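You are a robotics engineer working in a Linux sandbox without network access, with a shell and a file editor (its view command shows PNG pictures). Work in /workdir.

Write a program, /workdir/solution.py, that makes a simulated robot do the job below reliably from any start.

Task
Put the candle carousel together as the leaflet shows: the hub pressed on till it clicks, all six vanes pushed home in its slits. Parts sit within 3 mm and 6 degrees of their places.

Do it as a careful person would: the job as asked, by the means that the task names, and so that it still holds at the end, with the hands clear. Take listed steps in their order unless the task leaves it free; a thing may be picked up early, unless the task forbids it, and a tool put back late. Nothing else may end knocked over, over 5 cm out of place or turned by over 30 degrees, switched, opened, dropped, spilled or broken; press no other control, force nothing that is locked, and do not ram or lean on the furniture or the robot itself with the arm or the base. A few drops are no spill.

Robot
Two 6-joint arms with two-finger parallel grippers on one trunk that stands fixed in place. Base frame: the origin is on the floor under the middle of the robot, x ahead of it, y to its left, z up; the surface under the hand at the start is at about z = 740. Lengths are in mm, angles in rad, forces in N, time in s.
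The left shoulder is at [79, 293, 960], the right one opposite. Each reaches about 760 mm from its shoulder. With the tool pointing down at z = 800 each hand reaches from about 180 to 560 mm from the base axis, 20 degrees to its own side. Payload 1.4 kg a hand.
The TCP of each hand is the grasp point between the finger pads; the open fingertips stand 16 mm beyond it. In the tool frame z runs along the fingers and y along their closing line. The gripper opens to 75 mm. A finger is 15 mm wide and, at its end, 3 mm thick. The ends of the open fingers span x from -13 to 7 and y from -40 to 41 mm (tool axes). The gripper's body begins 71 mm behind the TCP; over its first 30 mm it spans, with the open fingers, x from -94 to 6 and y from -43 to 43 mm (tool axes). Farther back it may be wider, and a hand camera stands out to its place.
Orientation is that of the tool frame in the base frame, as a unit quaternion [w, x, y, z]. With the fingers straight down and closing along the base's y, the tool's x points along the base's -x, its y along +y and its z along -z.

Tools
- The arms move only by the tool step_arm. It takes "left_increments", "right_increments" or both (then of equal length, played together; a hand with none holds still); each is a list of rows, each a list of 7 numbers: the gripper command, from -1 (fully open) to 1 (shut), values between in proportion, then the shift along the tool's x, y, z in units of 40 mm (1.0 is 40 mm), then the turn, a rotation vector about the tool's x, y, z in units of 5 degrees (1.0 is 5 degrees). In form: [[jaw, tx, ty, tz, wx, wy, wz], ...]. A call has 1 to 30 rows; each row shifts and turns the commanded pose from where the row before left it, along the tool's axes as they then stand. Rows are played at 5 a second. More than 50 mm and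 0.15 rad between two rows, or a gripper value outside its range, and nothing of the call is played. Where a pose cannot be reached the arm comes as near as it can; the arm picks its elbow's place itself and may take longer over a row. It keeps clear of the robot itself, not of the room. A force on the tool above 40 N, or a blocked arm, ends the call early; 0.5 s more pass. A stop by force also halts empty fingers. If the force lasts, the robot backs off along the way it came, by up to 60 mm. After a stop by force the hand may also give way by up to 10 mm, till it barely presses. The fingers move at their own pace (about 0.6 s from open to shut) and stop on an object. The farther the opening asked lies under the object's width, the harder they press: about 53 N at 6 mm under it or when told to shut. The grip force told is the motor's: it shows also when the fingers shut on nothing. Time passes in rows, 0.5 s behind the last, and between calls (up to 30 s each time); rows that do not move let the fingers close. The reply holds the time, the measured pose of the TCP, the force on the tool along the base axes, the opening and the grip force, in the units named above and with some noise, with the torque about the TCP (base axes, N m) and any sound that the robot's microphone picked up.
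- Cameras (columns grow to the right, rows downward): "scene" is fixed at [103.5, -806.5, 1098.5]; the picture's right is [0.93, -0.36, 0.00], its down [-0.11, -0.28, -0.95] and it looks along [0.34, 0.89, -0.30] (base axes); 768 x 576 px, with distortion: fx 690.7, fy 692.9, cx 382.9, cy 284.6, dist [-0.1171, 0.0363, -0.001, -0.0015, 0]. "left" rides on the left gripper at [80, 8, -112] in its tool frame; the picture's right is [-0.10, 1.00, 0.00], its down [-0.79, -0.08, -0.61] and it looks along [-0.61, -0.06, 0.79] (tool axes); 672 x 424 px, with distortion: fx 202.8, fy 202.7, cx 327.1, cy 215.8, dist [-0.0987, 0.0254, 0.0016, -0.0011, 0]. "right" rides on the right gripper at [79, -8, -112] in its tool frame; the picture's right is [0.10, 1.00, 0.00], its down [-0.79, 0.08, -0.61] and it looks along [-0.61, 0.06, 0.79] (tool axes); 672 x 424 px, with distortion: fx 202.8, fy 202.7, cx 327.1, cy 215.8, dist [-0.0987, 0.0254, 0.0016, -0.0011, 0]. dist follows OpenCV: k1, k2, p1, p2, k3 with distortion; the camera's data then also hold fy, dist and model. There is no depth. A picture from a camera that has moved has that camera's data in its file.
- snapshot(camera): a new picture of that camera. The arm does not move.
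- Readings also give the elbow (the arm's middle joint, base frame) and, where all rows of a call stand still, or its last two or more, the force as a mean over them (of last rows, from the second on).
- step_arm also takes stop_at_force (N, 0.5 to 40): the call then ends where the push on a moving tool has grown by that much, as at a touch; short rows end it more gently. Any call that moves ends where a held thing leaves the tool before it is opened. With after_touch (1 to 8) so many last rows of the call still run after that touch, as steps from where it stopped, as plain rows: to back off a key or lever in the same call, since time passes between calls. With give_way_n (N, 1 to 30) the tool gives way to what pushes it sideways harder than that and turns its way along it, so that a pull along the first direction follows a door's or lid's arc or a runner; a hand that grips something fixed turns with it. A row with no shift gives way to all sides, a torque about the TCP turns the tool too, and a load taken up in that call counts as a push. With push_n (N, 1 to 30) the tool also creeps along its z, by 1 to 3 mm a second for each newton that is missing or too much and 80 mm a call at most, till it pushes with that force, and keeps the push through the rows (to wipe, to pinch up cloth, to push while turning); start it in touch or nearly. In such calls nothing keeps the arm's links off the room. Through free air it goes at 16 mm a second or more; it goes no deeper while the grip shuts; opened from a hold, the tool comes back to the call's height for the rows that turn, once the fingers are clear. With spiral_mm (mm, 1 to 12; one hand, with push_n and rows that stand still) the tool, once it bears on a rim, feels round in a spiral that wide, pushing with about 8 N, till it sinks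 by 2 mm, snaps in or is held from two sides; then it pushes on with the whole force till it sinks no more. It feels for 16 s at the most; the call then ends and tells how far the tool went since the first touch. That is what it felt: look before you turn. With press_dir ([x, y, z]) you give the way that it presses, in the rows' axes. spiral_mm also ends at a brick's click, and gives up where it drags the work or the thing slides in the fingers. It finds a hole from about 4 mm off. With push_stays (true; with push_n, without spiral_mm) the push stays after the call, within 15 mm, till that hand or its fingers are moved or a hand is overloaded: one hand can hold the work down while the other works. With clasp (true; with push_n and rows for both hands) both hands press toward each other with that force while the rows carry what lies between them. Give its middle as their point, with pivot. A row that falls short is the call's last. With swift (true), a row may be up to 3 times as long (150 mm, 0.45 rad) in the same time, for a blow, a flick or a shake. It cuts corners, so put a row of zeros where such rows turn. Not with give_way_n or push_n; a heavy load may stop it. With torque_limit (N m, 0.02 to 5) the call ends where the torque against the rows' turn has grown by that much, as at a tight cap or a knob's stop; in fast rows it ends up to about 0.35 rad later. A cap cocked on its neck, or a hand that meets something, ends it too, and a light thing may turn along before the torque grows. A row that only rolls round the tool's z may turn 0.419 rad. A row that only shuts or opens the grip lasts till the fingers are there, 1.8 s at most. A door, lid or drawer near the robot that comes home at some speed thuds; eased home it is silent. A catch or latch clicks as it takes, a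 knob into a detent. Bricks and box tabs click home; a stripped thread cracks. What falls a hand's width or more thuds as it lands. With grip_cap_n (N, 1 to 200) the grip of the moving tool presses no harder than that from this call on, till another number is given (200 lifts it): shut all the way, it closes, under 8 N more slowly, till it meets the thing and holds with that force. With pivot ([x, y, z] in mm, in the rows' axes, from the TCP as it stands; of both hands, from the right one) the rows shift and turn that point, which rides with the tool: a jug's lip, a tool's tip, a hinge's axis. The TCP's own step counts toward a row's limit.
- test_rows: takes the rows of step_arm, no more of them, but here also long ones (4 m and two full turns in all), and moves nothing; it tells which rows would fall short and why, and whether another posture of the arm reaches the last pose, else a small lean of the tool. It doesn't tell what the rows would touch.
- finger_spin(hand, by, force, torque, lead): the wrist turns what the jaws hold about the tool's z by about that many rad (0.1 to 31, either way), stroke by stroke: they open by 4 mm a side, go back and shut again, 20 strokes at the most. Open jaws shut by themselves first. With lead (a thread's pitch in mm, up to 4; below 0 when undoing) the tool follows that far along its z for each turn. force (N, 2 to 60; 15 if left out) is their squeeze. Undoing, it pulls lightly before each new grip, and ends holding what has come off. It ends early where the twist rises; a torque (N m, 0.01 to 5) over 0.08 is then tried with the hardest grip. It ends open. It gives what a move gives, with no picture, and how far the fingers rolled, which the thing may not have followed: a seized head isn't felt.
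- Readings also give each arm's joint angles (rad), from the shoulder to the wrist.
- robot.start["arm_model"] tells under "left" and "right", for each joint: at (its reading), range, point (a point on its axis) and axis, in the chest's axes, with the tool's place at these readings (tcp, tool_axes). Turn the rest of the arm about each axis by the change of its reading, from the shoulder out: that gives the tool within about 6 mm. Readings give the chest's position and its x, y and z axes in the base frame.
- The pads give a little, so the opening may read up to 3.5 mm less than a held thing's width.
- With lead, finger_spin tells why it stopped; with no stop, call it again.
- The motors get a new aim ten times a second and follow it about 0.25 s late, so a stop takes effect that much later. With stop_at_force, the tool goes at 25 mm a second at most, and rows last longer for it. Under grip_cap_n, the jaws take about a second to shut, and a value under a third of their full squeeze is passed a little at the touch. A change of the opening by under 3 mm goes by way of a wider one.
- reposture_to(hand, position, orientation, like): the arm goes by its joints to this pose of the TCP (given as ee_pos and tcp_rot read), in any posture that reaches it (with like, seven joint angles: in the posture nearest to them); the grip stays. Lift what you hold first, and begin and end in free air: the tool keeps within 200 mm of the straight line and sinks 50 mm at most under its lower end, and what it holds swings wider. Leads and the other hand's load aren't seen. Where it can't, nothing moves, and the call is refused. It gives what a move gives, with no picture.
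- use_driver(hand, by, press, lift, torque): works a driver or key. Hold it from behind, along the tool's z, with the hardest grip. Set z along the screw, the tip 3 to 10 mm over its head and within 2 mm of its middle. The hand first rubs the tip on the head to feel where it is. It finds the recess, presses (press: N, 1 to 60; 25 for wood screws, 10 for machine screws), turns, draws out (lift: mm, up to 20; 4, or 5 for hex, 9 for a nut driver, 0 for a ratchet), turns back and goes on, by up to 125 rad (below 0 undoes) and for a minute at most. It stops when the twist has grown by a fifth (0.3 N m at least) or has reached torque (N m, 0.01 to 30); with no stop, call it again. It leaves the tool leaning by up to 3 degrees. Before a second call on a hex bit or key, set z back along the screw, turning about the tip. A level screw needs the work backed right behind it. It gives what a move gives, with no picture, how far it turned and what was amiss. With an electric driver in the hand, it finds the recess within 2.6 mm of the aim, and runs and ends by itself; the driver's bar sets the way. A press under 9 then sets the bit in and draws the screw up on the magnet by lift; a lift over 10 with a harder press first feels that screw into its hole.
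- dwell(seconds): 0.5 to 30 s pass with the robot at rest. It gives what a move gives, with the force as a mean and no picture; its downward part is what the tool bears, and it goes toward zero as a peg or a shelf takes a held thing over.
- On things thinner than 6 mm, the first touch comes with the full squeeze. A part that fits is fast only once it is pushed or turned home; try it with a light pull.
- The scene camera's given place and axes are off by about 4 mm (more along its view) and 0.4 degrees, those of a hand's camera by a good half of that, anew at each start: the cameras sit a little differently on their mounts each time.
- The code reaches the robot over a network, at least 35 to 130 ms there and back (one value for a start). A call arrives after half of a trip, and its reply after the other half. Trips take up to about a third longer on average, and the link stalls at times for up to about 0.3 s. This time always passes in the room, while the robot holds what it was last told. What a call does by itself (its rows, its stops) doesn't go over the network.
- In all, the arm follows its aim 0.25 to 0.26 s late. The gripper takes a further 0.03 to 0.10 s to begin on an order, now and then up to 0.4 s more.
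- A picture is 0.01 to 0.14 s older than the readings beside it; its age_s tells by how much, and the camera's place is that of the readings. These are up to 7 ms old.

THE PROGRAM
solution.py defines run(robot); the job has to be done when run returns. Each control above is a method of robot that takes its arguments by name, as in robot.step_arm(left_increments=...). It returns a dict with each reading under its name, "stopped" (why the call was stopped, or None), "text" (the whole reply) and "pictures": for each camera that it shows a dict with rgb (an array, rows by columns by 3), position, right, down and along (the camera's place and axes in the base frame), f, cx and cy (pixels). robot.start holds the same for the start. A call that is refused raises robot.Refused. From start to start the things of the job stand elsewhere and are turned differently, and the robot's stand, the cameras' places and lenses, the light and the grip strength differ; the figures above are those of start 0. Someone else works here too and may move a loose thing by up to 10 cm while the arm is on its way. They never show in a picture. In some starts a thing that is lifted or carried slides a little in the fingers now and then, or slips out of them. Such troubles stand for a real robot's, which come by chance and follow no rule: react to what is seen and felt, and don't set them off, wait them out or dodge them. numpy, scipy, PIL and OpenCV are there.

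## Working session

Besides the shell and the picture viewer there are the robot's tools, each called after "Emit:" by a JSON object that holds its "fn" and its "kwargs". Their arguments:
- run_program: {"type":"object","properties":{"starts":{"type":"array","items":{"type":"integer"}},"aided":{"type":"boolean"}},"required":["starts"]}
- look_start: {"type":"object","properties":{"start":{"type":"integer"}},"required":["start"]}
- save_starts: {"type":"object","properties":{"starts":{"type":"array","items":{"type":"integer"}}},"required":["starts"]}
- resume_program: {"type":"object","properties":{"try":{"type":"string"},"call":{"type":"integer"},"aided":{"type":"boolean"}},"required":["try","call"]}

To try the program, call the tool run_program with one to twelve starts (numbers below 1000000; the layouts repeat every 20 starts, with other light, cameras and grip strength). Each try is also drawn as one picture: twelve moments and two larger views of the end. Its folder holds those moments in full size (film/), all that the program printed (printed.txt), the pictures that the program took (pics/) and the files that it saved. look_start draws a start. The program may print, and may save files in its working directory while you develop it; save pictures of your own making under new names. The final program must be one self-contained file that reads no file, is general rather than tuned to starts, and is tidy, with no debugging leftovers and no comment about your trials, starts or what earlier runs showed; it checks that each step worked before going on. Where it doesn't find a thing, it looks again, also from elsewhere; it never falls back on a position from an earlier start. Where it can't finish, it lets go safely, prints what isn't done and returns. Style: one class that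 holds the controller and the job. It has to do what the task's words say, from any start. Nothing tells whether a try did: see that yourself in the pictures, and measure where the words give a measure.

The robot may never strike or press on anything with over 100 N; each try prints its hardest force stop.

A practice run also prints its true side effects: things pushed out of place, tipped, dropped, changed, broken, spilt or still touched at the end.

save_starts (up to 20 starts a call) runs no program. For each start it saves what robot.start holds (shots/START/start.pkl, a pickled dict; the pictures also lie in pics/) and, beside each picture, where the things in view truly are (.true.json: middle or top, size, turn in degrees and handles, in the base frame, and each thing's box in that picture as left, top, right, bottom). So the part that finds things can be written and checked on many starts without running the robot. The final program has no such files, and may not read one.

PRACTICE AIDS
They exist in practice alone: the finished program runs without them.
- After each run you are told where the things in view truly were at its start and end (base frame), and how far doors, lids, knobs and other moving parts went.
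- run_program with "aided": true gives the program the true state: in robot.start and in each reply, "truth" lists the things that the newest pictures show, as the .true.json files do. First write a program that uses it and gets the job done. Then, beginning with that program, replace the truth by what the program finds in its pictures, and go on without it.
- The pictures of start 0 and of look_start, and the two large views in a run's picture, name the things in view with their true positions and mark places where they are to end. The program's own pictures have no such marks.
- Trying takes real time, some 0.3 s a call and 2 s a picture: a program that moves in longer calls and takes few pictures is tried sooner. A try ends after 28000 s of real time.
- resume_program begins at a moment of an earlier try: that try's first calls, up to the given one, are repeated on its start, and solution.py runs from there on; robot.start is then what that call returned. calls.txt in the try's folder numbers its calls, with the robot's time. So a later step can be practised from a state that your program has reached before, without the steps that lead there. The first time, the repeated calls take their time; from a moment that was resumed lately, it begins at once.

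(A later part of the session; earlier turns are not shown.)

```bash
cd /workdir; cat src/1_geometry.py src/2_vision.py
```

```text
"""Puts the candle carousel together with two arms, guided by the hand cameras.

Every thing, hand and camera is a frame in one tree. A Kalman filter holds the frames' errors
and corrects them by laying the edges of a model of the scene on the edges in each picture.
Lengths are in mm, forces in N, joint angles in rad and all other angles in degrees.
"""
from functools import cache
from itertools import product
from types import SimpleNamespace

import cv2
import numpy as np
from scipy.spatial import ConvexHull


# Poses

def pose(p=(0, 0, 0), R=None):
    T = np.eye(4)
    T[:3, 3] = p
    if R is not None:
        T[:3, :3] = R
    return T


def turn(vector):
    return cv2.Rodrigues(np.array(vector, float))[0]


def rotvec(R):
    return cv2.Rodrigues(np.array(R))[0].ravel()


def rotation(axes):
    """The rotation nearest to three rounded axes."""
    u, _, v = np.linalg.svd(np.transpose(axes))
    return u @ v


def at(x, y, z):
    return pose((x, y, z))


def rx(angle):
    return pose(R=turn([np.radians(angle), 0, 0]))


def ry(angle):
    return pose(R=turn([0, np.radians(angle), 0]))


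def rz(angle):
    return pose(R=turn([0, 0, np.radians(angle)]))


def inv(T):
    return pose(-T[:3, :3].T @ T[:3, 3], T[:3, :3].T)


def apply(T, points):
    return np.asarray(points, float) @ T[:3, :3].T + T[:3, 3]


def length(v):
    return np.sqrt(np.square(v).sum(-1))


def cross(a, b):
    return a[..., [1, 2, 0]] * b[..., [2, 0, 1]] - a[..., [2, 0, 1]] * b[..., [1, 2, 0]]


def unit(v):
    return v / np.maximum(length(v), 1e-9)[..., None]


def apart(T, U):
    """The distance and the angle between two poses."""
    return length(T[:3, 3] - U[:3, 3]), np.degrees(length(rotvec(T[:3, :3].T @ U[:3, :3])))


def between(T, U, share):
    return pose(T[:3, 3] + share * (U[:3, 3] - T[:3, 3]),
                T[:3, :3] @ turn(share * rotvec(T[:3, :3].T @ U[:3, :3])))


def twists(T):
    """As columns, the motions (shift of the origin, turn) along and about a pose's axes."""
    axes = T[:3, :3].T
    return np.block([[axes, 0 * axes], [cross(T[:3, 3], axes), axes]]).T


def aim(point, heading, lean):
    """A tool pose whose fingers point down, leaning toward a heading."""
    return pose(point) @ rz(heading) @ ry(180 - lean)


def bearing(v):
    return np.degrees(np.arctan2(v[1], v[0]))


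def wrap(angle):
    return (angle + 180) % 360 - 180


# Arm kinematics

JOINTS = [0, 1, 3, 4, 5, 6]


def arm_links(model, chest):
    axes = unit(np.array(model['axis'])[JOINTS])
    return SimpleNamespace(rest=np.array(model['at'])[JOINTS], limits=np.array(model['range'])[JOINTS],
                           points=np.array(model['point'])[JOINTS] + chest, axes=axes,
                           skew=np.array([cross(np.eye(3), axis) for axis in axes]),
                           tool=pose(np.array(model['tcp']) + chest, rotation(model['tool_axes'])))


def forward(links, q):
    """The tool's pose, and each joint's point and axis."""
    a = (q - links.rest)[:, None, None]
    turns = np.eye(3) + np.sin(a) * links.skew + (1 - np.cos(a)) * links.skew @ links.skew
    R, t, points, axes = np.eye(3), np.zeros(3), np.empty((6, 3)), np.empty((6, 3))
    for i in range(6):
        points[i], axes[i] = R @ links.points[i] + t, R @ links.axes[i]
        R = R @ turns[i]
        t = points[i] - R @ links.points[i]
    return pose(t, R) @ links.tool, points, axes


def inverse(links, T, seed):
    """The joint angles near a seed that give a tool pose, or None."""
    q = np.array(seed, float)
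    for _ in range(20):
        now, points, axes = forward(links, q)
        miss = np.hstack([T[:3, 3] - now[:3, 3], 200 * rotvec(T[:3, :3] @ now[:3, :3].T)])
        if np.abs(miss).max() < .01:
            return q
        J = np.hstack([cross(axes, now[:3, 3] - points), 200 * axes]).T
        step = np.linalg.solve(J.T @ J + 20 * np.eye(6), J.T @ miss)
        q += step * min(1, .4 / np.abs(step).max())
    return None


def slack(links, q):
    """How far a posture is from the joints' ends and from the stretched elbow (rad)."""
    return min((q - links.limits[:, 0]).min(), (links.limits[:, 1] - q).min(), q[2] - .45)


# Shapes: unions of convex solids, each of one material

TABLE, WOOD, WALNUT, RED, GREEN, WHITE, BRASS, STEEL, HOLE, HAND, OTHER = range(11)
TABLE_TOP = 740
FLAT = at(-39.8, 0, 0) @ ry(90)  # a vane that lies along x with its middle at the origin


def box(x0, x1, y0, y1, z0, z1):
    return np.array([[x, y, z] for x in (x0, x1) for y in (y0, y1) for z in (z0, z1)], float)


def prism(corners, z0, z1):
    return np.array([[x, y, z] for z in (z0, z1) for x, y in corners], float)


def lathe(profile, sides=20):
    angles, swell = np.arange(sides) * 2 * np.pi / sides, 2 / (1 + np.cos(np.pi / sides))
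    return np.array([[swell * r * np.cos(a), swell * r * np.sin(a), z] for r, z in profile for a in angles])


def shape(pieces, grain=4):
    """Planes, edges and points on the edges of a list of (corner points, material)."""
    solids, walls, edges, offset = [], [], [], 0
    for k, (points, material) in enumerate(pieces):
        hull, low, high = ConvexHull(points), points.min(0), points.max(0)
        planes, centre, normals = np.unique(hull.equations.round(6), axis=0), (low + high) / 2, hull.equations[:, :3]
        solids.append((planes, centre, length(points - centre).max(), material))
        walls.append(np.r_[planes, np.c_[np.eye(3), -high], np.c_[-np.eye(3), low]])
        for f, (corners, near) in enumerate(zip(hull.simplices + offset, hull.neighbors)):
            edges += [[corners[i - 1], corners[i - 2], k, *normals[f], *normals[g]]
                      for i, g in enumerate(near) if f < g and normals[f] @ normals[g] < .99999]
        offset += len(points)
    edges, corners = np.array(edges), np.vstack([points for points, _ in pieces])
    starts, ends = corners[edges[:, 0].astype(int)], corners[edges[:, 1].astype(int)]
    skin = np.vstack([np.linspace(a, b, 2 + int(length(a - b) / grain)) for a, b in zip(starts, ends)])
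    skin = skin[np.unique((skin / grain).round(), axis=0, return_index=True)[1]]
    centre = (corners.min(0) + corners.max(0)) / 2
    return SimpleNamespace(solids=solids, walls=np.vstack(walls), cuts=np.cumsum([0, *map(len, walls[:-1])]),
                           starts=starts, ends=ends, owner=edges[:, 2], normals=(edges[:, 3:6], edges[:, 6:]), skin=skin,
                           centre=centre, half=corners.max(0) - centre, radius=length(corners - centre).max())


def placed(form, T, frame):
    """A shape at a pose, with the middle and half size of the upright box round it."""
    return SimpleNamespace(form=form, T=T, frame=frame, box=(apply(T, form.centre), np.abs(T[:3, :3]) @ form.half))


def slit(k):
    """The mouth of a slit in the hub's frame: x points out, y runs along the slit."""
    return rz(60 * k) @ at(24, 0, 12) @ rx(35)


def kit_shapes():
    """The parts and their holders, each with its foot at the origin; a vane's foot is the end of its tab."""
    base = [(lathe([(82, 0), (85, 3.5), (85, 17.5), (84, 19.8), (82, 20.8)], 48), WALNUT), (lathe([(2.6, 20), (2.6, 20.85)], 12), HOLE)]
    arch = [(box(-13.5, 13.5, -9, 9, 127, 148), WOOD), (lathe([(5.5, 126.95), (5.5, 148.05)], 12), HOLE)]
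    dots = [(50, 37), (50, 62), (50, 87.2), (44, 111.2), (27.1, 129.5)]
    for s in (-1, 1):
        base.append((box(s * 43.8, s * 56.6, -6.4, 6.4, 20, 20.85), HOLE))
        base += [(lathe([(r, 20.8), (r, top)]) + [0, s * 64.5, 0], material)
                 for r, top, material in ((15.8, 22.9, BRASS), (11.7, 35.2, BRASS), (7.2, 35.25, HOLE))]
        arch += [(box(s * 42.3, s * 58, -5.8, 5.8, 12, 87.4), WOOD), (box(s * 44, s * 56, -5.6, 5.6, 0, 12), WOOD)]
        arch += [(np.array([[s * r * np.cos(a), y, 87.4 + r * np.sin(a)] for r in (42.3, 58) for y in (-5.8, 5.8)
                            for a in np.radians([13 * k, 13 * k + 13])]), WOOD) for k in range(6)]
        arch += [(apply(at(s * x, 0, z) @ rx(90), lathe([(2.5, -6.1), (2.5, 6.1)], 12)), RED) for x, z in dots]
    spindle = [(lathe([(2.4, 0), (2.4, 176)], 12), STEEL), (lathe([(34, 17.5), (34, 21.9)], 40), WHITE),
               (lathe([(3.5, 78.3), (6.7, 81.5), (6.7, 99.3), (3.5, 102.5)], 16), RED)]
    tiers = [(10.8, 21.9), (6.3, 36.1)], [(8.3, 36.1), (3.5, 49.5)], [(5.5, 49.5), (.3, 62.8)]
    spindle += [(apply(rz(120 * k) @ at(21, 0, 0), lathe(tier, 16)), GREEN) for k in range(3) for tier in tiers]
    hub = [(prism([apply(rz(30 + 60 * k), [27.7, 0, 0])[:2] for k in range(6)], 0, 24), RED),
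           (lathe([(3.1, -.05), (3.1, 24.05)], 12), HOLE)]
    hub += [(apply(slit(k) @ at(0, -.25, -.35), box(-1, .05, -6.6, 6.6, -3.7, 3.7)), HOLE) for k in range(6)]
    blade = [(-24.7, 4.8), (26, 16), (35.5, 14.5), (41.3, 7.7)]
    vane = box(-39.8, -24.7, -4.8, 4.8, -2, 2), prism(blade + [(43.2, 0)] + [(x, -y) for x, y in blade], -2, 2)
    return dict(
        base=base, arch=arch, spindle=spindle, hub=hub, vane=[(apply(inv(FLAT), points), WOOD) for points in vane],
        sweep=[(lathe([(96, 0), (96, 24)]), OTHER)],
        candle=[(lathe([(7, 0), (7, 56.5), (1.9, 64.5)]), WHITE)],
        finial=[(lathe([(5.7, 8), (8, 11.9), (8.3, 20.2), (5.8, 27.3), (.9, 38)]), GREEN)],
        block=[(box(-85, 85, -120, 120, 0, 22), WOOD)],
        rest=[(box(-110, 110, -95, 95, 0, 7.8), WALNUT)]
        + [(box(x - 3.7, x + 3.7, -90, 90, 7.8, 20), WOOD) for x in (-82.4, -26.2, 26.2, 82.4)])


def robot_shapes():
    """Fingers and palm in the tool's frame, the limbs along z from their upper joint."""
    tip = [(6.3, 15.8, 0, 3), (-6.1, 15.8, 0, 3)]
    middle = [(5, -5.2, 0, 6.7), (-24.9, -5.2, .6, 6.7)]
    root = [(6.8, -55.8, 3.2, 25.4), (-48.8, -31.5, 2.4, 12), (-48.8, -55.8, 4.2, 20)]
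    finger = [np.array([[x, y, z] for x, z, *ys in rows for y in ys]) for rows in (tip + middle, middle + root)]
    finger += [np.array([[x, y, z] for y in (6, 14) for x, z in [(-48, -32), (-94, -56), (-94, -62), (-48, -62)]]),
               box(-48, 7, 0, 24, -68, -56)]
    palm = [box(-94, 7, -43, 43, -90, -66), lathe([(30, -200), (30, -90)], 12) + [-44, 0, 0],
            box(-96, -70, -20, 20, -200, -90)]
    pieces = dict(finger=finger, thumb=[points * [1, -1, 1] for points in finger], palm=palm,
                  lens=[box(-20, 75, -12, 12, -126, -114), box(72, 101, -20, 20, -135, -105)],
                  wrist=[lathe([(42, -35), (42, 100)], 8)], forearm=[lathe([(40, -35), (36, 270)], 8)],
                  upper=[lathe([(45, -40), (45, 300)], 8)])
    return {kind: [(points, HAND) for points in group] for kind, group in pieces.items()}


def room_shapes():
    """What the hands keep off, in the base frame: the table, the robot's stand, the room for the leaflet."""
    leaflet = [[x, y, z] for y in (-300, 400) for x, z in [(625, 740), (765, 1010), (900, 1010), (900, 740)]]
    return dict(table=[(box(180, 900, -800, 800, 700, TABLE_TOP), TABLE)],
                stand=[(box(-200, 172, -460, 460, 700, 862), OTHER)], leaflet=[(np.array(leaflet, float), OTHER)])


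def gap(ones, others, limit):
    """The least distance between two lists of placed shapes, if it is under the limit."""
    a, b = np.array([body.box for body in ones])[:, None], np.array([body.box for body in others])
    bounds = (np.abs(a - b)[..., 0, :] - (a + b)[..., 1, :]).max(-1)
    for i, j in sorted(zip(*np.nonzero(bounds < limit)), key=lambda pair: bounds[pair]):
        for one, two in ((ones[i], others[j]), (others[j], ones[i])) if bounds[i, j] < limit else ():
            form, points = one.form, apply(inv(one.T) @ two.T, two.form.skin)
            points = points[(np.abs(points - form.centre) < form.half + limit).all(1)]
            heights = form.walls[:, :3] @ points.T + form.walls[:, 3:]
            limit = np.maximum.reduceat(heights, form.cuts).min(initial=limit)
    return limit


# Pictures

COLOURS = np.array([[78, 104, 105], [165, 127, 88], [90, 64, 50], [140, 50, 46], [48, 82, 52], [185, 175, 163],
                    [122, 92, 35], [115, 110, 105], [38, 22, 12], [55, 53, 51], [140, 132, 127]], float)
SPREADS = np.array([[.45, .13, .1], [.4, .1, .15], [.45, .17, .17], [.4, .35, .15], [.5, .25, .2], [.35, .07, .1],
                    [.6, .15, .45], [.6, .1, .12], [.5, .25, .3], [.4, .07, .08], [.9, .3, .25]])


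def camera_pose(pic):
    return pose(pic['position'], rotation([pic['right'], pic['down'], pic['along']]))


def project(pic, points):
    """The pixels of points given in the camera's frame."""
    z = np.maximum(points[..., 2], 1e-3)
    x, y = points[..., 0] / z, points[..., 1] / z
    k1, k2, p1, p2, k3 = map(float, pic['dist'])
    r = np.minimum(x * x + y * y, 100)
    gain = 1 + r * (k1 + r * (k2 + r * k3))
    return np.stack([pic['f'] * (x * gain + 2 * p1 * x * y + p2 * (r + 2 * x * x)) + pic['cx'],
                     pic['fy'] * (y * gain + p1 * (r + 2 * y * y) + 2 * p2 * x * y) + pic['cy']], -1)


def in_view(pic, points):
    uv, (height, width) = project(pic, points), pic['rgb'].shape[:2]
    return (points[..., 2] > .45 * length(points)) & (uv > 4).all(-1) & (uv < [width - 5, height - 5]).all(-1)


def cast(bodies, eye, rays):
    """What each unit ray from the eye meets first."""
    n = len(rays)
    hit = SimpleNamespace(depth=np.full(n, 1e5), body=np.full(n, -1), solid=np.full(n, -1),
                          material=np.full(n, OTHER), normal=np.zeros((n, 3)))
    for i, body in enumerate(bodies):
        origin, local = apply(inv(body.T), eye), rays @ body.T[:3, :3]

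        def passing(among, centre, radius):
            to = centre - origin
            return among[to @ to - np.maximum(local[among] @ to, 0) ** 2 < radius ** 2]

        some = passing(np.arange(n), body.form.centre, body.form.radius)
        for k, (planes, centre, radius, material) in enumerate(body.form.solids if len(some) else ()):
            near = passing(some, centre, radius)
            slope = local[near] @ planes[:, :3].T
            t = -(planes[:, :3] @ origin + planes[:, 3]) / np.where(np.abs(slope) < 1e-9, 1e-9, slope)
            enter = np.where(slope <= -1e-9, t, -1e9)
            depth = enter.max(1)
            first = (depth > 0) & (depth < np.where(slope > -1e-9, t, 1e9).min(1)) & (depth < hit.depth[near])
            near = near[first]
            hit.depth[near], hit.body[near], hit.solid[near], hit.material[near] = depth[first], i, k, material
            hit.normal[near] = planes[enter.argmax(1)[first], :3] @ body.T[:3, :3].T
    return hit


def outline(pic, camera, bodies, targets, spacing=2.5):
    """Points on the visible edges of the target bodies, with the materials on either side."""
    eye, back, rows = camera[:3, 3], inv(camera), [np.zeros((0, 8))]
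    for i in targets:
        form, T = bodies[i].form, bodies[i].T
        A, B = apply(T, form.starts), apply(T, form.ends)
        one, two = (((apply(inv(T), eye) - form.starts) * normals).sum(1) > 0 for normals in form.normals)
        sharp = (form.normals[0] * form.normals[1]).sum(1) < .8
        ahead = np.maximum(apply(back, A)[:, 2], apply(back, B)[:, 2]) > 20
        edges = np.flatnonzero(((one != two) | (one & two & sharp)) & ahead)
        marks = np.r_[0, np.cumsum(pic['f'] * length(unit(A[edges] - eye) - unit(B[edges] - eye)) + 1e-6)]
        steps = np.arange(spacing / 2, marks[-1], spacing)
        k = np.searchsorted(marks, steps) - 1
        share, edges = (steps - marks[k]) / (marks[k + 1] - marks[k]), edges[k]
        way = B[edges] - A[edges]
        rows.append(np.c_[np.full(len(edges), i), form.owner[edges], A[edges] + share[:, None] * way, unit(way)])
    rows = np.vstack(rows)
    rows = rows[in_view(pic, apply(back, rows[:, 2:5]))]
    X, way = rows[:, 2:5], rows[:, 5:]
    far = length(X - eye)
    across = unit(cross(way, X - eye)) * (.5 * far / pic['f'])[:, None]
    a, b = (cast(bodies, eye, unit(X + s * across - eye)) for s in (-1, 1))
    own_a, own_b = ((hit.body == rows[:, 0]) & (hit.solid == rows[:, 1]) for hit in (a, b))
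    keep = (own_a | own_b) & (own_a | (a.depth > far - 3)) & (own_b | (b.depth > far - 3))
    keep &= (a.material != b.material) | (np.abs(a.depth - b.depth) > 8) | ((a.normal * b.normal).sum(1) < .8)
    for hit in (a, b):
        hit.material[(hit.material == WALNUT) & (hit.normal[:, 2] > .9) & (eye[2] - X[:, 2] < .45 * far)] = OTHER  # sheen
    uv = project(pic, apply(back, X))
    normal = unit(project(pic, apply(back, X + .1 * way)) - uv)[:, ::-1] * [-1, 1]
    normal *= np.sign(((project(pic, apply(back, X + across)) - uv) * normal).sum(1))[:, None]
    return SimpleNamespace(frame=np.array([body.frame for body in bodies])[rows[keep, 0].astype(int)], X=X[keep],
                           uv=uv[keep], normal=normal[keep], sides=np.c_[a.material, b.material][keep])


def tone(rgb):
    """Brightness and two hue axes on a log scale."""
    r, g, b = np.moveaxis(np.log(rgb + 12.), -1, 0)
    return np.stack([(r + g + b) / 3, r - g, g - b], -1)


def likeness(shade, material):
    """How well tones fit a material, from 0 to 1."""
    return 1 / (1 + (((shade - tone(COLOURS)[material]) / SPREADS[material]) ** 2).sum(-1) / 6) ** 2


def classify(image):
    """For each material, its share in explaining each pixel's colour."""
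    shade = tone(image)
    fit = np.stack([likeness(shade, m) ** 2 / SPREADS[m].prod() for m in range(len(COLOURS))])
    return (fit / fit.sum(0)).astype(np.float32)


def steps_across(image, edge, reach):
    """The likeliest colour steps along each edge point's normal: their offsets (px) and weights."""
    t = np.arange(-reach - 3, reach + 3.1, .5)
    grid = (edge.uv[:, None] + t[None, :, None] * edge.normal[:, None]).astype(np.float32)
    line = cv2.remap(image, grid[..., 0], grid[..., 1], cv2.INTER_CUBIC, borderMode=cv2.BORDER_REPLICATE).clip(0, 255)
    step = line[:, 6:-4] - line[:, 4:-6] + line[:, 7:-3] - line[:, 3:-7]
    grey = step.mean(-1, keepdims=True)
    size = np.sqrt(grey[..., 0] ** 2 + 2 * ((step - grey) ** 2).sum(-1)) / 3
    shade = tone(line)
    before, after, a, b = shade[:, 1:-9], shade[:, 9:-1], edge.sides[:, :1], edge.sides[:, 1:]
    fit, swapped = likeness(before, a) * likeness(after, b), likeness(before, b) * likeness(after, a)
    weight = np.sqrt(fit) * fit / (fit + swapped) * size ** 2 / (size ** 2 + 25)
    left, middle, right = size[:, :-2], size[:, 1:-1], size[:, 2:]
    weight = np.where((middle >= left) & (middle > right), weight[:, 1:-1], 0)
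    offset = np.where(weight > 0, t[6:-6] + .25 * (left - right) / np.minimum(left - 2 * middle + right, -1e-6), 0)
    best = np.argsort(-weight, axis=1)[:, :4]
    return np.take_along_axis(offset, best, 1), np.take_along_axis(weight, best, 1)


def coarse_match(shares, edge, modes, rng):
    """The mix of image motions (points, 2, modes; unit variance) that best parts the right materials."""
    keep = rng.permutation(np.flatnonzero(edge.sides[:, 0] != edge.sides[:, 1]))[:350]
    if len(keep) < 10:
        return np.zeros(modes.shape[2])
    uv, normal, sides, modes = edge.uv[keep], edge.normal[keep], edge.sides[keep], modes[keep]
    extent, (height, width) = np.sqrt((modes ** 2).sum((1, 2)).mean()), shares.shape[1:]
    tries = np.vstack([np.zeros(modes.shape[2]), rng.normal(size=(3000, modes.shape[2]))])
    for scale in (1, .5, .25, .12, .06):
        blur = float(np.clip(.15 * extent * scale, .7, 5))
        soft = np.stack([cv2.GaussianBlur(share, (0, 0), blur) for share in shares])
        moved = uv + np.einsum('nkm,tm->tnk', modes, tries, optimize=True)
        score = -.003 * len(uv) * (tries ** 2).sum(1)
        for k, sign in enumerate((-1, 1)):
            p = (moved + sign * (1 + blur) * normal + .5).astype(int)
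            x, y = p[..., 0].clip(0, width - 1), p[..., 1].clip(0, height - 1)
            score += (soft[sides[:, k], y, x] - soft[sides[:, 1 - k], y, x]).sum(1)
        best = tries[np.argsort(-score)[:20]]
        tries = np.vstack([best, np.repeat(best, 40, 0) + rng.normal(size=(800, best.shape[1])) * scale * .35])
    return best[0]


def scan(pic, camera, shares, probes, materials, rng):
    """The places (x, y, heading) where points of given materials fit a picture best, the best first."""
    weights = 1 / np.sqrt(np.bincount(materials)[materials])
    back, (height, width) = inv(camera).astype(np.float32), shares.shape[1:]
    probes = probes.astype(np.float32)

    def merit(places, soft):
        x, y, heading = places.astype(np.float32).T[..., None]
        c, s = np.cos(np.radians(heading)), np.sin(np.radians(heading))
        world = np.stack([x + c * probes[:, 0] - s * probes[:, 1], y + s * probes[:, 0] + c * probes[:, 1],
                          probes[:, 2] + 0 * x], -1)
        uv = project(pic, world @ back[:3, :3].T + back[:3, 3]) + 1.5
        u, v = uv[..., 0].clip(0, width + 1).astype(int), uv[..., 1].clip(0, height + 1).astype(int)
        return soft[materials, v, u] @ weights

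    places = rng.uniform([220, -520, -180], [680, 560, 180], (30000, 3))
    for blur, count, spread in ((3, 300, 8), (2, 150, 4), (1, 60, 2), (1, 60, 0)):
        soft = [np.pad(cv2.GaussianBlur(share + .2 * shares[HAND], (0, 0), blur), 1, constant_values=.2)
                for share in shares]
        merits = np.concatenate([merit(some, np.stack(soft)) for some in np.array_split(places, 15)])
        best = places[np.argsort(-merits)[:count]]
        places = np.vstack([best, np.repeat(best, 20, 0) + rng.normal(size=(20 * count, 3)) * spread])
    return best
```

```bash
cd /workdir; cat src/3_kit.py src/4_state.py
```

```text
# The kit

SIDES = ('left', 'right')
OPPOSITE = dict(left='right', right='left')
HOLDERS = ('base', 'block', 'rest')
VANES = [f'vane {k + 1}' for k in range(6)]
PARTS = ['spindle', 'arch', 'candle 1', 'candle 2', 'hub', *VANES, 'finial']
FRAMES = [*HOLDERS, *PARTS] + [side + piece for side in SIDES for piece in (' shift', ' joints', '', ' camera')]
SPAN = {name: slice(6 * i, 6 * i + 6) for i, name in enumerate(FRAMES)}
UNITS = np.repeat([1, np.pi / 180], 3)

WANDER = np.array([1.5, 1.5, 1.5, .3, .3, .3])           # the tool's error that joint offsets don't explain
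SLIDING = np.array([2, .3, 2, .5, 2, .5])                # how a part may shift in the fingers, in the tool's axes
STIFFNESS = np.array([300, 400, 300, 15, 17, 10]) * 1e3  # of the joints, N mm per rad
MATCH = .46                                              # the share of its edges that shows a thing to be there
PARKING = dict(left=aim((270, 340, 1030), 0, 15), right=aim((270, -340, 1030), 0, 15))

# Where each part lies in its holder.
HOMES = {'spindle': ('block', -40, 15, 6), 'arch': ('block', 0, 95, 10), 'candle 1': ('block', -60, -85, 8),
         'candle 2': ('block', -3, -85, 8), 'hub': ('block', 50, 0, 22), 'finial': ('block', 55, -85, 14),
         **{name: ('rest', (-56.4, 51.6)[k // 3], 63.5 * (k % 3 - 1), 22) for k, name in enumerate(VANES)}}


def part_kind(side='left', stored=np.eye(4), play=(.7, .7, .2, 2, 2, 0), turns=24, depth=0, first=0, entry=None,
              force=6, droop=np.eye(4), holds=(), seats=()):
    """How a kind of part is handled.

    side: the hand for it; stored, play: how, and how loosely, it lies in its holder; turns: in how many turns
    about its z it is the same; depth: how far its foot goes into the seat; first: the height of a point that has
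    to be threaded before that, and how far out the part is then (entry); force: the hardest push it may need;
    droop: how it sinks in its seat; holds: (tool pose on it, width, cost); seats: (frame, its pose there).
    """
    return SimpleNamespace(side=side, stored=stored, play=play, turns=[rz(360 * k / turns) for k in range(turns)],
                           depth=depth, first=np.array([0, 0, first]), entry=entry or depth, force=force,
                           droop=droop, holds=holds, seats=seats)


KINDS = dict(
    spindle=part_kind(
        play=(.5, .5, .2, 1.2, 1.2, 3), depth=14, seats=[('base', at(0, 0, 7))],
        holds=[(aim((0, 0, z), 0, lean), 5, (z + lean - 150) / 200)
               for z, lean in ((130, 20), (130, 30), (130, 40), (150, 20), (150, 30), (150, 45))]),
    arch=part_kind(
        play=(.7, .7, .2, 1.5, .5, .7), turns=2, depth=11, first=127, entry=46, force=10,
        seats=[('base', at(0, 0, 10))],
        holds=[(aim((x, 0, z), 90, lean) @ at(0, 0, -9), 16, .4) for x in (-50, 50) for z, lean in ((58, 62), (63, 65), (68, 68))]
        + [(aim((0, 0, 138), 0, lean) @ at(0, 0, -5), 18, 0) for lean in (-20, 0, 20, 40)]
        + [(aim((-x, 0, z), 0, lean) @ at(0, 0, -4), 11.6, .2) for x, z, lean in ((40, 117, 35), (50, 80, 30))]),
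    candle=part_kind(
        turns=72, depth=13, seats=[('base', at(0, y, 22)) for y in (-64.5, 64.5)],
        holds=[(aim((0, 0, 46), 0, lean), 14, abs(lean - 40) / 100) for lean in (25, 35, 45, 55)]),
    hub=part_kind(
        play=(2, 2, .2, .2, .2, 3), turns=6, depth=12, force=14, seats=[('spindle', at(0, 0, 164))],
        holds=[(aim((0, 0, 16), 30, lean) @ at(0, 0, -5), 48, lean / 40) for lean in (10, 15, 20, 25, 30, 40)]),
    vane=part_kind(
        side='right', stored=FLAT, play=(1.5, 2, .1, .2, .2, 2.5), turns=1, depth=12.5, force=4,
        droop=rx(3.5) @ ry(3.2), seats=[('hub', slit(k) @ at(-12.5, 0, 0) @ ry(90)) for k in range(6)],
        holds=[(inv(FLAT) @ rx(roll) @ aim((19, 0, 0), 180, lean) @ at(0, 0, -10), 32, abs(lean) / 60 + abs(roll) / 15)
               for lean in (-10, 0, 10, 20) for roll in (0, 6, 12)]),
    finial=part_kind(
        depth=8, force=4, seats=[('hub', at(0, 0, 16))],
        holds=[(aim((0, 0, 19.5), 0, lean) @ at(0, 0, -10), 16.5, lean / 100) for lean in (15, 25, 35)]))


def kind_of(name):
    return KINDS[name.split()[0]]


class Trouble(Exception):
    """A step has not worked."""


class Carousel:
    """The controller and the job."""

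    def __init__(self, robot):
        self.robot, self.now, self.rng = robot, dict(robot.start), np.random.default_rng(0)
        self.forms = {name: shape(pieces, grain) for shapes, grain in ((kit_shapes(), 5), (robot_shapes(), 8))
                      for name, pieces in shapes.items()}
        self.room = [placed(shape(pieces, 300), np.eye(4), name) for name, pieces in room_shapes().items()]
        self.tree, self.mean, self.cov = {}, np.zeros(6 * len(FRAMES)), np.zeros((6 * len(FRAMES),) * 2)
        self.arms, self.seats, self.clicked = {}, {}, False
        for side in SIDES:
            self.add_arm(side)
        for name, (holder, *point) in HOMES.items():
            kind = kind_of(name)
            self.hang(name, holder, at(*point) @ kind.stored, kind.play, inv(kind.stored))

    def add_arm(self, side):
        """An arm truly stands at its readings plus unknown joint offsets, shifted so as to be right mid-table."""
        links = arm_links(self.now['arm_model'][side], np.array([0, 0, 960.]))
        self.arms[side] = SimpleNamespace(links=links, q=links.rest, command=links.rest, sag=np.zeros(6),
                                          jaw=-1., adrift=False)
        self.hang(side + ' shift', None, np.eye(4), (4, 4, 4, 0, 0, 0))
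        self.hang(side + ' joints', side + ' shift', None, np.zeros(6))
        self.hang(side, side + ' joints', np.eye(4), WANDER)
        self.hang(side + ' camera', side, inv(links.tool) @ camera_pose(self.now['pictures'][side]),
                  (2, 2, 2, .25, .25, .25))
        _, points, axes = forward(links, links.rest)
        effect = np.zeros((len(self.mean), 6))
        effect[SPAN[side + ' joints']] = np.eye(6)
        effect[SPAN[side + ' shift']][:3] = -cross(axes, links.tool[:3, 3] - [0, 0, 80] - points).T
        self.cov += effect * np.radians([.7, 1, 1.2, 4, 3, 2]) ** 2 @ effect.T

    # The tree of frames and its filter

    def hang(self, name, parent, local, spread, about=np.eye(4)):
        """Makes a frame the child of another, with a fresh uncertainty."""
        self.tree[name] = parent, local
        self.mean[SPAN[name]] = self.cov[SPAN[name]] = self.cov[:, SPAN[name]] = 0
        self.doubt(name, spread, about)

    def doubt(self, name, spread, about=np.eye(4)):
        """Adds to a frame's uncertainty: shifts along and turns about the axes of a pose in that frame."""
        effect = twists(about) * UNITS * spread
        self.cov[SPAN[name], SPAN[name]] += effect @ effect.T

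    def loosen(self, name, scale=1):
        """Allows for the ways in which a thing can have moved unseen."""
        parent = self.tree[name][0]
        if parent in SIDES:
            self.doubt(name, scale * SLIDING, self.where(parent, name))
        elif parent is None:
            self.doubt(name, scale * np.array([4, 4, 0, 0, 0, 3]))
        elif 'spindle' in self.seats and name in ('spindle', 'hub') and name in self.seats:
            self.doubt('spindle', scale * np.array([.1, .1, .3, 1, 1, 3]))
            if 'arch' in self.seats:
                self.doubt('arch', scale * np.array([.1, .1, .8, .8, .8, .1]))
        else:
            self.doubt(name, scale * np.array([1.3, 1.3, 1.3, 2, 2, 2]))

    def settle(self, spin=0):
        """The loose arch and the rotor in it fall back upright when nothing pushes them."""
        if 'arch' in self.seats:
            heading = bearing(self.where('spindle', 'base')[:3, 0]) + spin
            self.hang('spindle', 'base', self.seats['spindle'][1] @ rz(heading - bearing(self.seats['spindle'][1][:3, 0])),
                      (.2, .2, .3, .6, .6, 3))
            self.hang('arch', *self.seats['arch'], (.3, .3, .5, .8, .4, .3))

    def belief(self):
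        return dict(self.tree), self.mean.copy(), self.cov.copy()

    def revert(self, belief):
        self.tree, self.mean, self.cov = dict(belief[0]), belief[1].copy(), belief[2].copy()

    def lineage(self, name):
        """A frame and those it rides on; a holder that is not yet found ends the list without a None."""
        return [name] + self.lineage(self.tree[name][0]) if name in self.tree else [name]

    def known(self):
        return [name for name in [*HOLDERS, *PARTS] if self.lineage(name)[-1] is None]

    def riders(self, frame):
        return [name for name in self.known() if frame in self.lineage(name)]

    def error(self, name):
        x = self.mean[SPAN[name]]
        return pose(x[:3], turn(x[3:]))

    def chain(self, name):
        """A frame's pose, and the twist that each number of the state gives it."""
        if name is None:
            return np.eye(4), np.zeros((6, len(self.mean)))
        (parent, local), span = self.tree[name], SPAN[name]
        T, effect = self.chain(parent)
        if local is None:
            arm = self.arms[name.split()[0]]
            tool, points, axes = forward(arm.links, arm.q + self.mean[span])
            effect[:, span] = np.c_[cross(apply(T, points), axes), axes].T
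            return T @ tool, effect
        effect[:, span] = twists(T @ local @ pose(self.mean[span][:3]))
        return T @ local @ self.error(name), effect

    def where(self, name, frame=None):
        return inv(self.chain(frame)[0]) @ self.chain(name)[0]

    def limbs(self, side, q, opening):
        """The bodies of an arm at given readings."""
        flange, points, axes = forward(self.arms[side].links, q + self.mean[SPAN[side + ' joints']])
        shift = self.error(side + ' shift')
        tool = shift @ flange @ self.error(side)
        poses = dict(finger=tool @ at(0, opening / 2, 0), thumb=tool @ at(0, -opening / 2, 0), palm=tool, lens=tool)
        for i, name in ((3, 'wrist'), (2, 'forearm'), (1, 'upper')):
            along = unit(points[i + 1] - points[i])
            poses[name] = shift @ pose(points[i], np.transpose([cross(axes[i], along), axes[i], along]))
        return [placed(self.forms[name], T, side if i < 2 else side + ' arm') for i, (name, T) in enumerate(poses.items())]

    def body(self, name, T):
        return placed(self.forms[name.split()[0]], T, name)

    def bodies(self):
        arms = [limb for side in SIDES for limb in self.limbs(side, self.arms[side].q, self.now[side + '_opening'])]
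        return [self.body(name, self.where(name)) for name in self.known()] + self.room + arms

    def read_joints(self, side, q):
        """Takes new readings; what was learnt of the tool's small error fades as it moves away."""
        arm, span = self.arms[side], SPAN[side]
        distance, angle = apart(forward(arm.links, arm.q)[0], forward(arm.links, q)[0])
        keep = np.exp(-(distance + 2.5 * angle) / 400)
        self.mean[span] *= keep
        self.cov[span] *= keep
        self.cov[:, span] *= keep
        self.doubt(side, WANDER * np.sqrt(1 - keep ** 2))
        arm.q = q

    # Seeing

    def snap(self, side):
        pic, arm = self.robot.snapshot(camera=side)['pictures'][side], self.arms[side]
        q = inverse(arm.links, camera_pose(pic) @ inv(self.tree[side + ' camera'][1]), arm.q)
        self.read_joints(side, arm.q if q is None else q)
        return self.prepare(pic, side)

    @staticmethod
    def prepare(pic, side):
        image = cv2.GaussianBlur(pic['rgb'].astype(np.float32), (0, 0), .6)
        return {**pic, 'camera': side + ' camera', 'image': image, 'shares': classify(image)}

    def image_motion(self, pic, frames, X):
        """How points that ride on frames move in a picture with each number of the state."""
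        camera, own = self.chain(pic['camera'])
        Q = apply(inv(camera), X)
        slope = np.stack([project(pic, Q + 1e-3 * e) - project(pic, Q) for e in np.eye(3)], -1) @ camera[:3, :3].T * 1e3
        slope = np.concatenate([slope, cross(X[:, None], slope)], -1)
        motion = np.zeros((len(X), 2, len(self.mean)))
        for name in set(frames):
            motion[frames == name] = slope[frames == name] @ (self.chain(name)[1] - own)
        return motion

    def edges(self, pic, names):
        """The named frames' edges in a picture, but for those in the deep shade between nearly shut fingers."""
        bodies = self.bodies()
        edge = outline(pic, self.where(pic['camera']), bodies, [i for i, b in enumerate(bodies) if b.frame in names])
        for side in SIDES:
            if self.held(side) and self.now[side + '_opening'] < 25:
                shaded = (np.abs(apply(inv(self.where(side)), edge.X) - [-15, 0, -30]) < [30, 12, 33]).all(1)
                edge = SimpleNamespace(**{key: values[~shaded | (edge.frame == side)] for key, values in vars(edge).items()})
        edge.motion = self.image_motion(pic, edge.frame, edge.X)
        edge.slope = np.einsum('nk,nks->ns', edge.normal, edge.motion)
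        edge.doubt = np.sqrt(np.abs(((edge.slope @ self.cov) * edge.slope).sum(1)))
        return edge

    def fit(self, pic, names):
        """Corrects the state by the named frames' edges. Tells for each how many points show and how they match."""
        prior, edge, identity = self.mean.copy(), self.edges(pic, names), np.eye(len(self.mean))
        if len(edge.X) >= 10 and np.percentile(edge.doubt, 85) > 2.5:
            values, vectors = np.linalg.eigh(self.cov)
            root = vectors * np.sqrt(values.clip(0))
            moves = edge.motion.reshape(-1, len(prior)) @ root
            modes = root @ np.linalg.eigh(moves.T @ moves)[1][:, -7:]
            self.mean += modes @ coarse_match(pic['shares'], edge, edge.motion @ modes, self.rng)
            edge = self.edges(pic, names)
        for last, scales in enumerate(((1, .8, .6, .5, .4), (.35, .25, .15, 0))):
            edge = self.edges(pic, names) if last else edge
            if len(edge.X) < 10:
                self.mean = prior
                return {}
            gates, start = np.minimum(1.3 * edge.doubt, 3), self.mean.copy()
            offsets, weights = steps_across(pic['image'], edge, np.ceil(2.5 * max(1, scales[0] * gates.max())))
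            _, which, counts = np.unique(edge.frame, return_inverse=True, return_counts=True)
            for scale in scales:
                gate, shift = np.maximum(scale * gates, .7), edge.slope @ (self.mean - start)
                odds = weights * np.exp(-.5 * ((offsets - shift[:, None]) / gate[:, None]) ** 2)
                seen = (odds * offsets).sum(1) / (odds.sum(1) + 1e-12)
                match = odds.sum(1) / (odds.sum(1) + .05)
                weighted = edge.slope.T * (match / (2 * gate ** 2 * (1 + counts[which] / 100)))
                after = np.linalg.solve(identity + self.cov @ weighted @ edge.slope, self.cov)
                self.mean = prior + after @ weighted @ (seen + edge.slope @ (start - prior))
        self.cov = (after + after.T) / 2
        telling = edge.sides[:, 0] != edge.sides[:, 1]
        return {name: ((telling & (edge.frame == name)).sum(), match[telling & (edge.frame == name)].mean())
                for name in set(edge.frame[telling])}

    @staticmethod
    def quality(matches):
        counts, scores = np.array([*matches.values(), (20, 0)]).T
        return counts @ scores / counts.sum()

    def study(self, pic):
        """Learns from a picture. Tells how well each thing that should show in it matches."""
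        before = self.belief()
        matches = self.fit(pic, self.known())
        if self.quality(matches) < MATCH:
            first = self.belief()
            self.revert(before)
            self.doubt(pic['camera'].split()[0], 6 * WANDER)
            wider, again = self.belief(), self.fit(pic, self.known())
            if self.quality(again) > self.quality(matches) + .2:
                before, matches = wider, again
            else:
                self.revert(first)
        scores = {name: score for name, (count, score) in matches.items() if count >= 15}
        if min(scores.values(), default=1) < MATCH:
            self.revert(before)
            self.fit(pic, [name for name in self.known() if scores.get(name, 1) >= MATCH])
        return scores

    def look(self, side, *needed):
        """Looks with a hand's camera. A needed thing that matches badly is sought close by."""
        pic = self.snap(side)
        scores = self.study(pic)
        for name in needed:
            if scores.get(name, 1) < MATCH + .1:
                before = self.belief()
                self.loosen(name, 3)
                riders = self.riders('spindle' if self.tree[name][0] == 'spindle' else name)
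                score = self.fit(pic, riders).get(name, (0, 0))[1]
                if score > max(scores[name] + .2, MATCH + .1):
                    scores[name] = score
                else:
                    self.revert(before)
                if scores[name] < MATCH - .1:
                    raise Trouble(f'the {name} is not where it was')
        return scores

    def find(self, pic, name):
        """Searches a whole picture for a holder with all that it carries."""
        before, best = self.belief(), (.65, None)
        self.hang(name, None, at(0, 0, TABLE_TOP), np.zeros(6))
        group, eye = [self.body(rider, self.where(rider)) for rider in self.riders(name)], np.array([0, 0, 9000.])
        size = np.abs(group[0].form.skin).max(0) + 14
        rays = unit(np.c_[self.rng.uniform(-size, size, (6000, 3))[:, :2], np.full(6000, TABLE_TOP)] - eye)
        hit = cast(group, eye, rays)
        materials = np.where(hit.body < 0, TABLE, hit.material)
        probes = eye + rays * np.minimum(hit.depth, (TABLE_TOP - eye[2]) / rays[:, 2])[:, None]
        some = np.concatenate([np.flatnonzero(materials == m)[:int(1.5 * (materials == m).sum() ** .5)]
                               for m in set(materials)])
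        x, y, heading = scan(pic, self.where(pic['camera']), pic['shares'], probes[some], materials[some], self.rng)[0]
        for flip in (0, 90, 180, 270):
            self.revert(before)
            self.hang(name, None, at(x, y, TABLE_TOP) @ rz(heading + flip), (100, 100, 0, 0, 0, 30))
            corners = apply(self.where(name), box(-60, 60, -60, 60, 20, 20))
            pins = self.image_motion(pic, np.array([name] * 8), corners).reshape(16, -1)
            self.cov -= self.cov @ pins.T @ np.linalg.solve(pins @ self.cov @ pins.T + 150 * np.eye(16), pins @ self.cov)
            best = max(best, (self.quality(self.fit(pic, self.riders(name))), self.belief()), key=lambda b: b[0])
        self.revert(best[1] or before)
        return best[1] is not None
```

```bash
cd /workdir; cat src/5_move.py
```

```text
    # Moving

    def send(self, side, commands, rest):
        """Commands an arm through joint postures, then lets it stand for some rows."""
        arm, rows = self.arms[side], []
        T = forward(arm.links, arm.command)[0]
        for q in commands:
            distance, angle = apart(T, forward(arm.links, q)[0])
            for posture in np.linspace(arm.command, q, 2 + int(max(distance / 40, angle / 7)))[1:]:
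                U = forward(arm.links, posture)[0]
                step, T = inv(T) @ U, U
                rows.append(np.r_[arm.jaw, step[:3, 3] / 40, np.degrees(rotvec(step[:3, :3])) / 5].tolist())
            arm.command = q
        rows += [[arm.jaw, 0, 0, 0, 0, 0, 0]] * rest
        for i in range(0, len(rows), 30):
            reply = self.robot.step_arm(**{side + '_increments': rows[i:i + 30]})
            self.now.update(reply)
            self.clicked |= self.held(side) == 'hub' and any(word in str(reply.get('heard')) for word in ('snap', 'click'))
            q = np.array(reply[side + '_joint angles'])[JOINTS]
            tool, points, axes = forward(arm.links, q)
            q += np.linalg.pinv(cross(axes, tool[:3, 3] - points).T) @ (reply[side + '_ee_pos'] - tool[:3, 3])
            self.read_joints(side, q)
            if reply['stopped'] or 'out of reach' in reply['text']:
                arm.command, arm.adrift = q, True
                raise Trouble(f'the {side} arm was stopped: {reply["stopped"] or "out of reach"}')

    def drive(self, side, path, load=None):
        """Leads an arm along postures, aiming past each by what weight and friction keep it short.

        A move through free air (no load) teaches that amount. A load is a further bend of the joints.
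        """
        arm = self.arms[side]
        self.send(side, [q + arm.sag + (0 if load is None else load) for q in path], 1)
        if load is None:
            for _ in range(3):
                if np.abs(path[-1] - arm.q).max() > .015:
                    self.send(side, [], 3)
            arm.sag = arm.sag + .6 * np.clip(path[-1] - arm.q, -.012, .012)

    def posture(self, side, T, seed=None):
        """The readings at which the tool truly stands at a pose, or None."""
        links, offsets = self.arms[side].links, self.mean[SPAN[side + ' joints']]
        flange = inv(self.error(side + ' shift')) @ T @ inv(self.error(side))
        q = inverse(links, flange, links.rest if seed is None else seed + offsets)
        return None if q is None else q - offsets

    def leeway(self, side, q):
        links = self.arms[side].links
        return -1 if q is None else min(slack(links, q), slack(links, q + self.mean[SPAN[side + ' joints']]))

    def glide(self, side, T, pace=8, load=None):
        """Moves the tool along a straight line, by the pace in each row."""
        start, path = self.where(side), [self.arms[side].q]
        distance, angle = apart(start, T)
        for share in np.linspace(0, 1, 2 + int(max(distance / pace, angle / 3)))[1:]:
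            path.append(self.posture(side, between(start, T, share), path[-1]))
            if self.leeway(side, path[-1]) < min(0, self.leeway(side, path[0]) - .03):
                raise Trouble(f'the {side} hand cannot reach that far')
        self.drive(side, path[1:], load)

    def steer(self, side, T, within, point=(0, 0, 0), way=None):
        """Brings the tool to a pose, till a point in its frame is close to where it should be, chiefly across a way."""
        way = T[:3, 2] if way is None else way
        for _ in range(6):
            self.glide(side, T, 6)
            miss = apply(self.where(side), point) - apply(T, point)
            if length(miss - .6 * (miss @ way) * way) < within:
                return

    def bend(self, side, force, point):
        """How far the joints yield when the arm pushes with a force at a point."""
        _, points, axes = forward(self.arms[side].links, self.arms[side].q + self.mean[SPAN[side + ' joints']])
        return cross(axes, point - apply(self.error(side + ' shift'), points)) @ force / STIFFNESS

    def set_opening(self, side, opening, rest=0):
        self.arms[side].jaw = float(np.clip(1 - opening / 37.5, -1, 1))
        if rest:
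            self.send(side, [], rest)

    def held(self, side):
        return next((name for name in PARTS if self.tree[name][0] == side), None)

    def obstacles(self, side, *but):
        return [body for body in self.bodies() if body.frame not in (side, side + ' arm', self.held(side), *but)]

    def clearance(self, side, q, opening, obstacles, load=None, limit=25):
        """How near an arm, and a part that it carries, comes to the obstacles at a posture."""
        own = self.limbs(side, q, opening)[:-1]
        if load:
            own.append(self.body(load, own[2].T @ self.tree[load][1] @ self.error(load)))
        return gap(own, obstacles, limit)

    def route(self, side, goal):
        """The postures by which an arm gets to a goal and keeps clear, drawn back and raised at either end if need be."""
        arm, obstacles, load = self.arms[side], self.obstacles(side), self.held(side)
        opening = max(self.now[side + '_opening'], 37.5 * (1 - arm.jaw))
        ends = [(forward(arm.links, q)[0], self.clearance(side, q, opening, obstacles, load)) for q in (arm.q, goal)]

        if ends[1][1] < 0:
            return None

        def steps(a, b):
            distance, angle = apart(forward(arm.links, a)[0], forward(arm.links, b)[0])
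            rows = int(np.ceil(max(distance / 22, angle / 4.5, np.abs(b - a).max() / .08) - 1e-6))
            shares = np.linspace(0, 1, rows + 2 if rows else 1)[1:, None]
            return list(a + (b - a) * shares ** 2 * (3 - 2 * shares))

        @cache
        def margin(a, b):
            least = 0
            for q in steps(np.array(a), np.array(b)):
                T = forward(arm.links, q)[0]
                wanted = min(22, *(room - 2 + .15 * apart(T, end)[0] for end, room in ends))
                least = min(least, self.clearance(side, q, opening, obstacles, load, wanted) - wanted)
                if least < -max(3, .6 * wanted):
                    return -np.inf
            return least

        def ways_out(q):
            backs = [inverse(arm.links, forward(arm.links, q)[0] @ at(0, 0, -back), q) for back in (0, 25, 60)]
            return [(up + .1 * i, [back, back - up * np.eye(6)[1]]) for i, back in enumerate(backs)
                    for up in (0, .12, .25, .45) if i == 0 or self.leeway(side, back) > 0]

        options = [(a + b + len(middle) / 2, [arm.q, *first, *middle, *last[::-1], goal]) for (a, first), (b, last), middle
                   in product(ways_out(arm.q), ways_out(goal), ([], [self.posture(side, PARKING[side])]))]
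        best = np.inf, None
        for cost, vias in sorted(options, key=lambda option: option[0]):
            legs = [(tuple(a), tuple(b)) for a, b in zip(vias, vias[1:])]
            for leg in legs[:2] + legs[-2:] + legs[2:-2]:
                cost -= margin(*leg) / 8 if cost < best[0] else 0
            best = min(best, (cost, vias), key=lambda b: b[0])
        return best[1] and [q for a, b in zip(best[1], best[1][1:]) for q in steps(a, b)]

    def travel(self, side, T):
        """Takes a hand to a pose by a free way; an empty hand that bars all ways is parked first."""
        arm, goal = self.arms[side], self.posture(side, T)
        if self.leeway(side, goal) < 0:
            raise Trouble(f'the {side} hand cannot reach its place')
        path = self.route(side, goal)
        if path is None and T is not PARKING[side] and not self.held(OPPOSITE[side]):
            self.park(OPPOSITE[side])
            path = self.route(side, goal)
        if path is None:
            raise Trouble(f'the {side} hand has no free way')
        if arm.adrift:
            arm.command, arm.sag, arm.adrift = arm.q, np.zeros(6), False
        if path:
            self.drive(side, path)

    def park(self, side):
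        if apart(self.where(side), PARKING[side])[0] > 30:
            self.travel(side, PARKING[side])

    def make_room(self, side, poses):
        """Parks the other hand if it stands near any of the poses that a hand is to take."""
        other = OPPOSITE[side]
        limbs = self.limbs(other, self.arms[other].q, 75)
        for T in poses:
            q = self.posture(side, T)
            if q is not None and self.clearance(side, q, 60, limbs, self.held(side), 20) < 20:
                return self.park(other)
```

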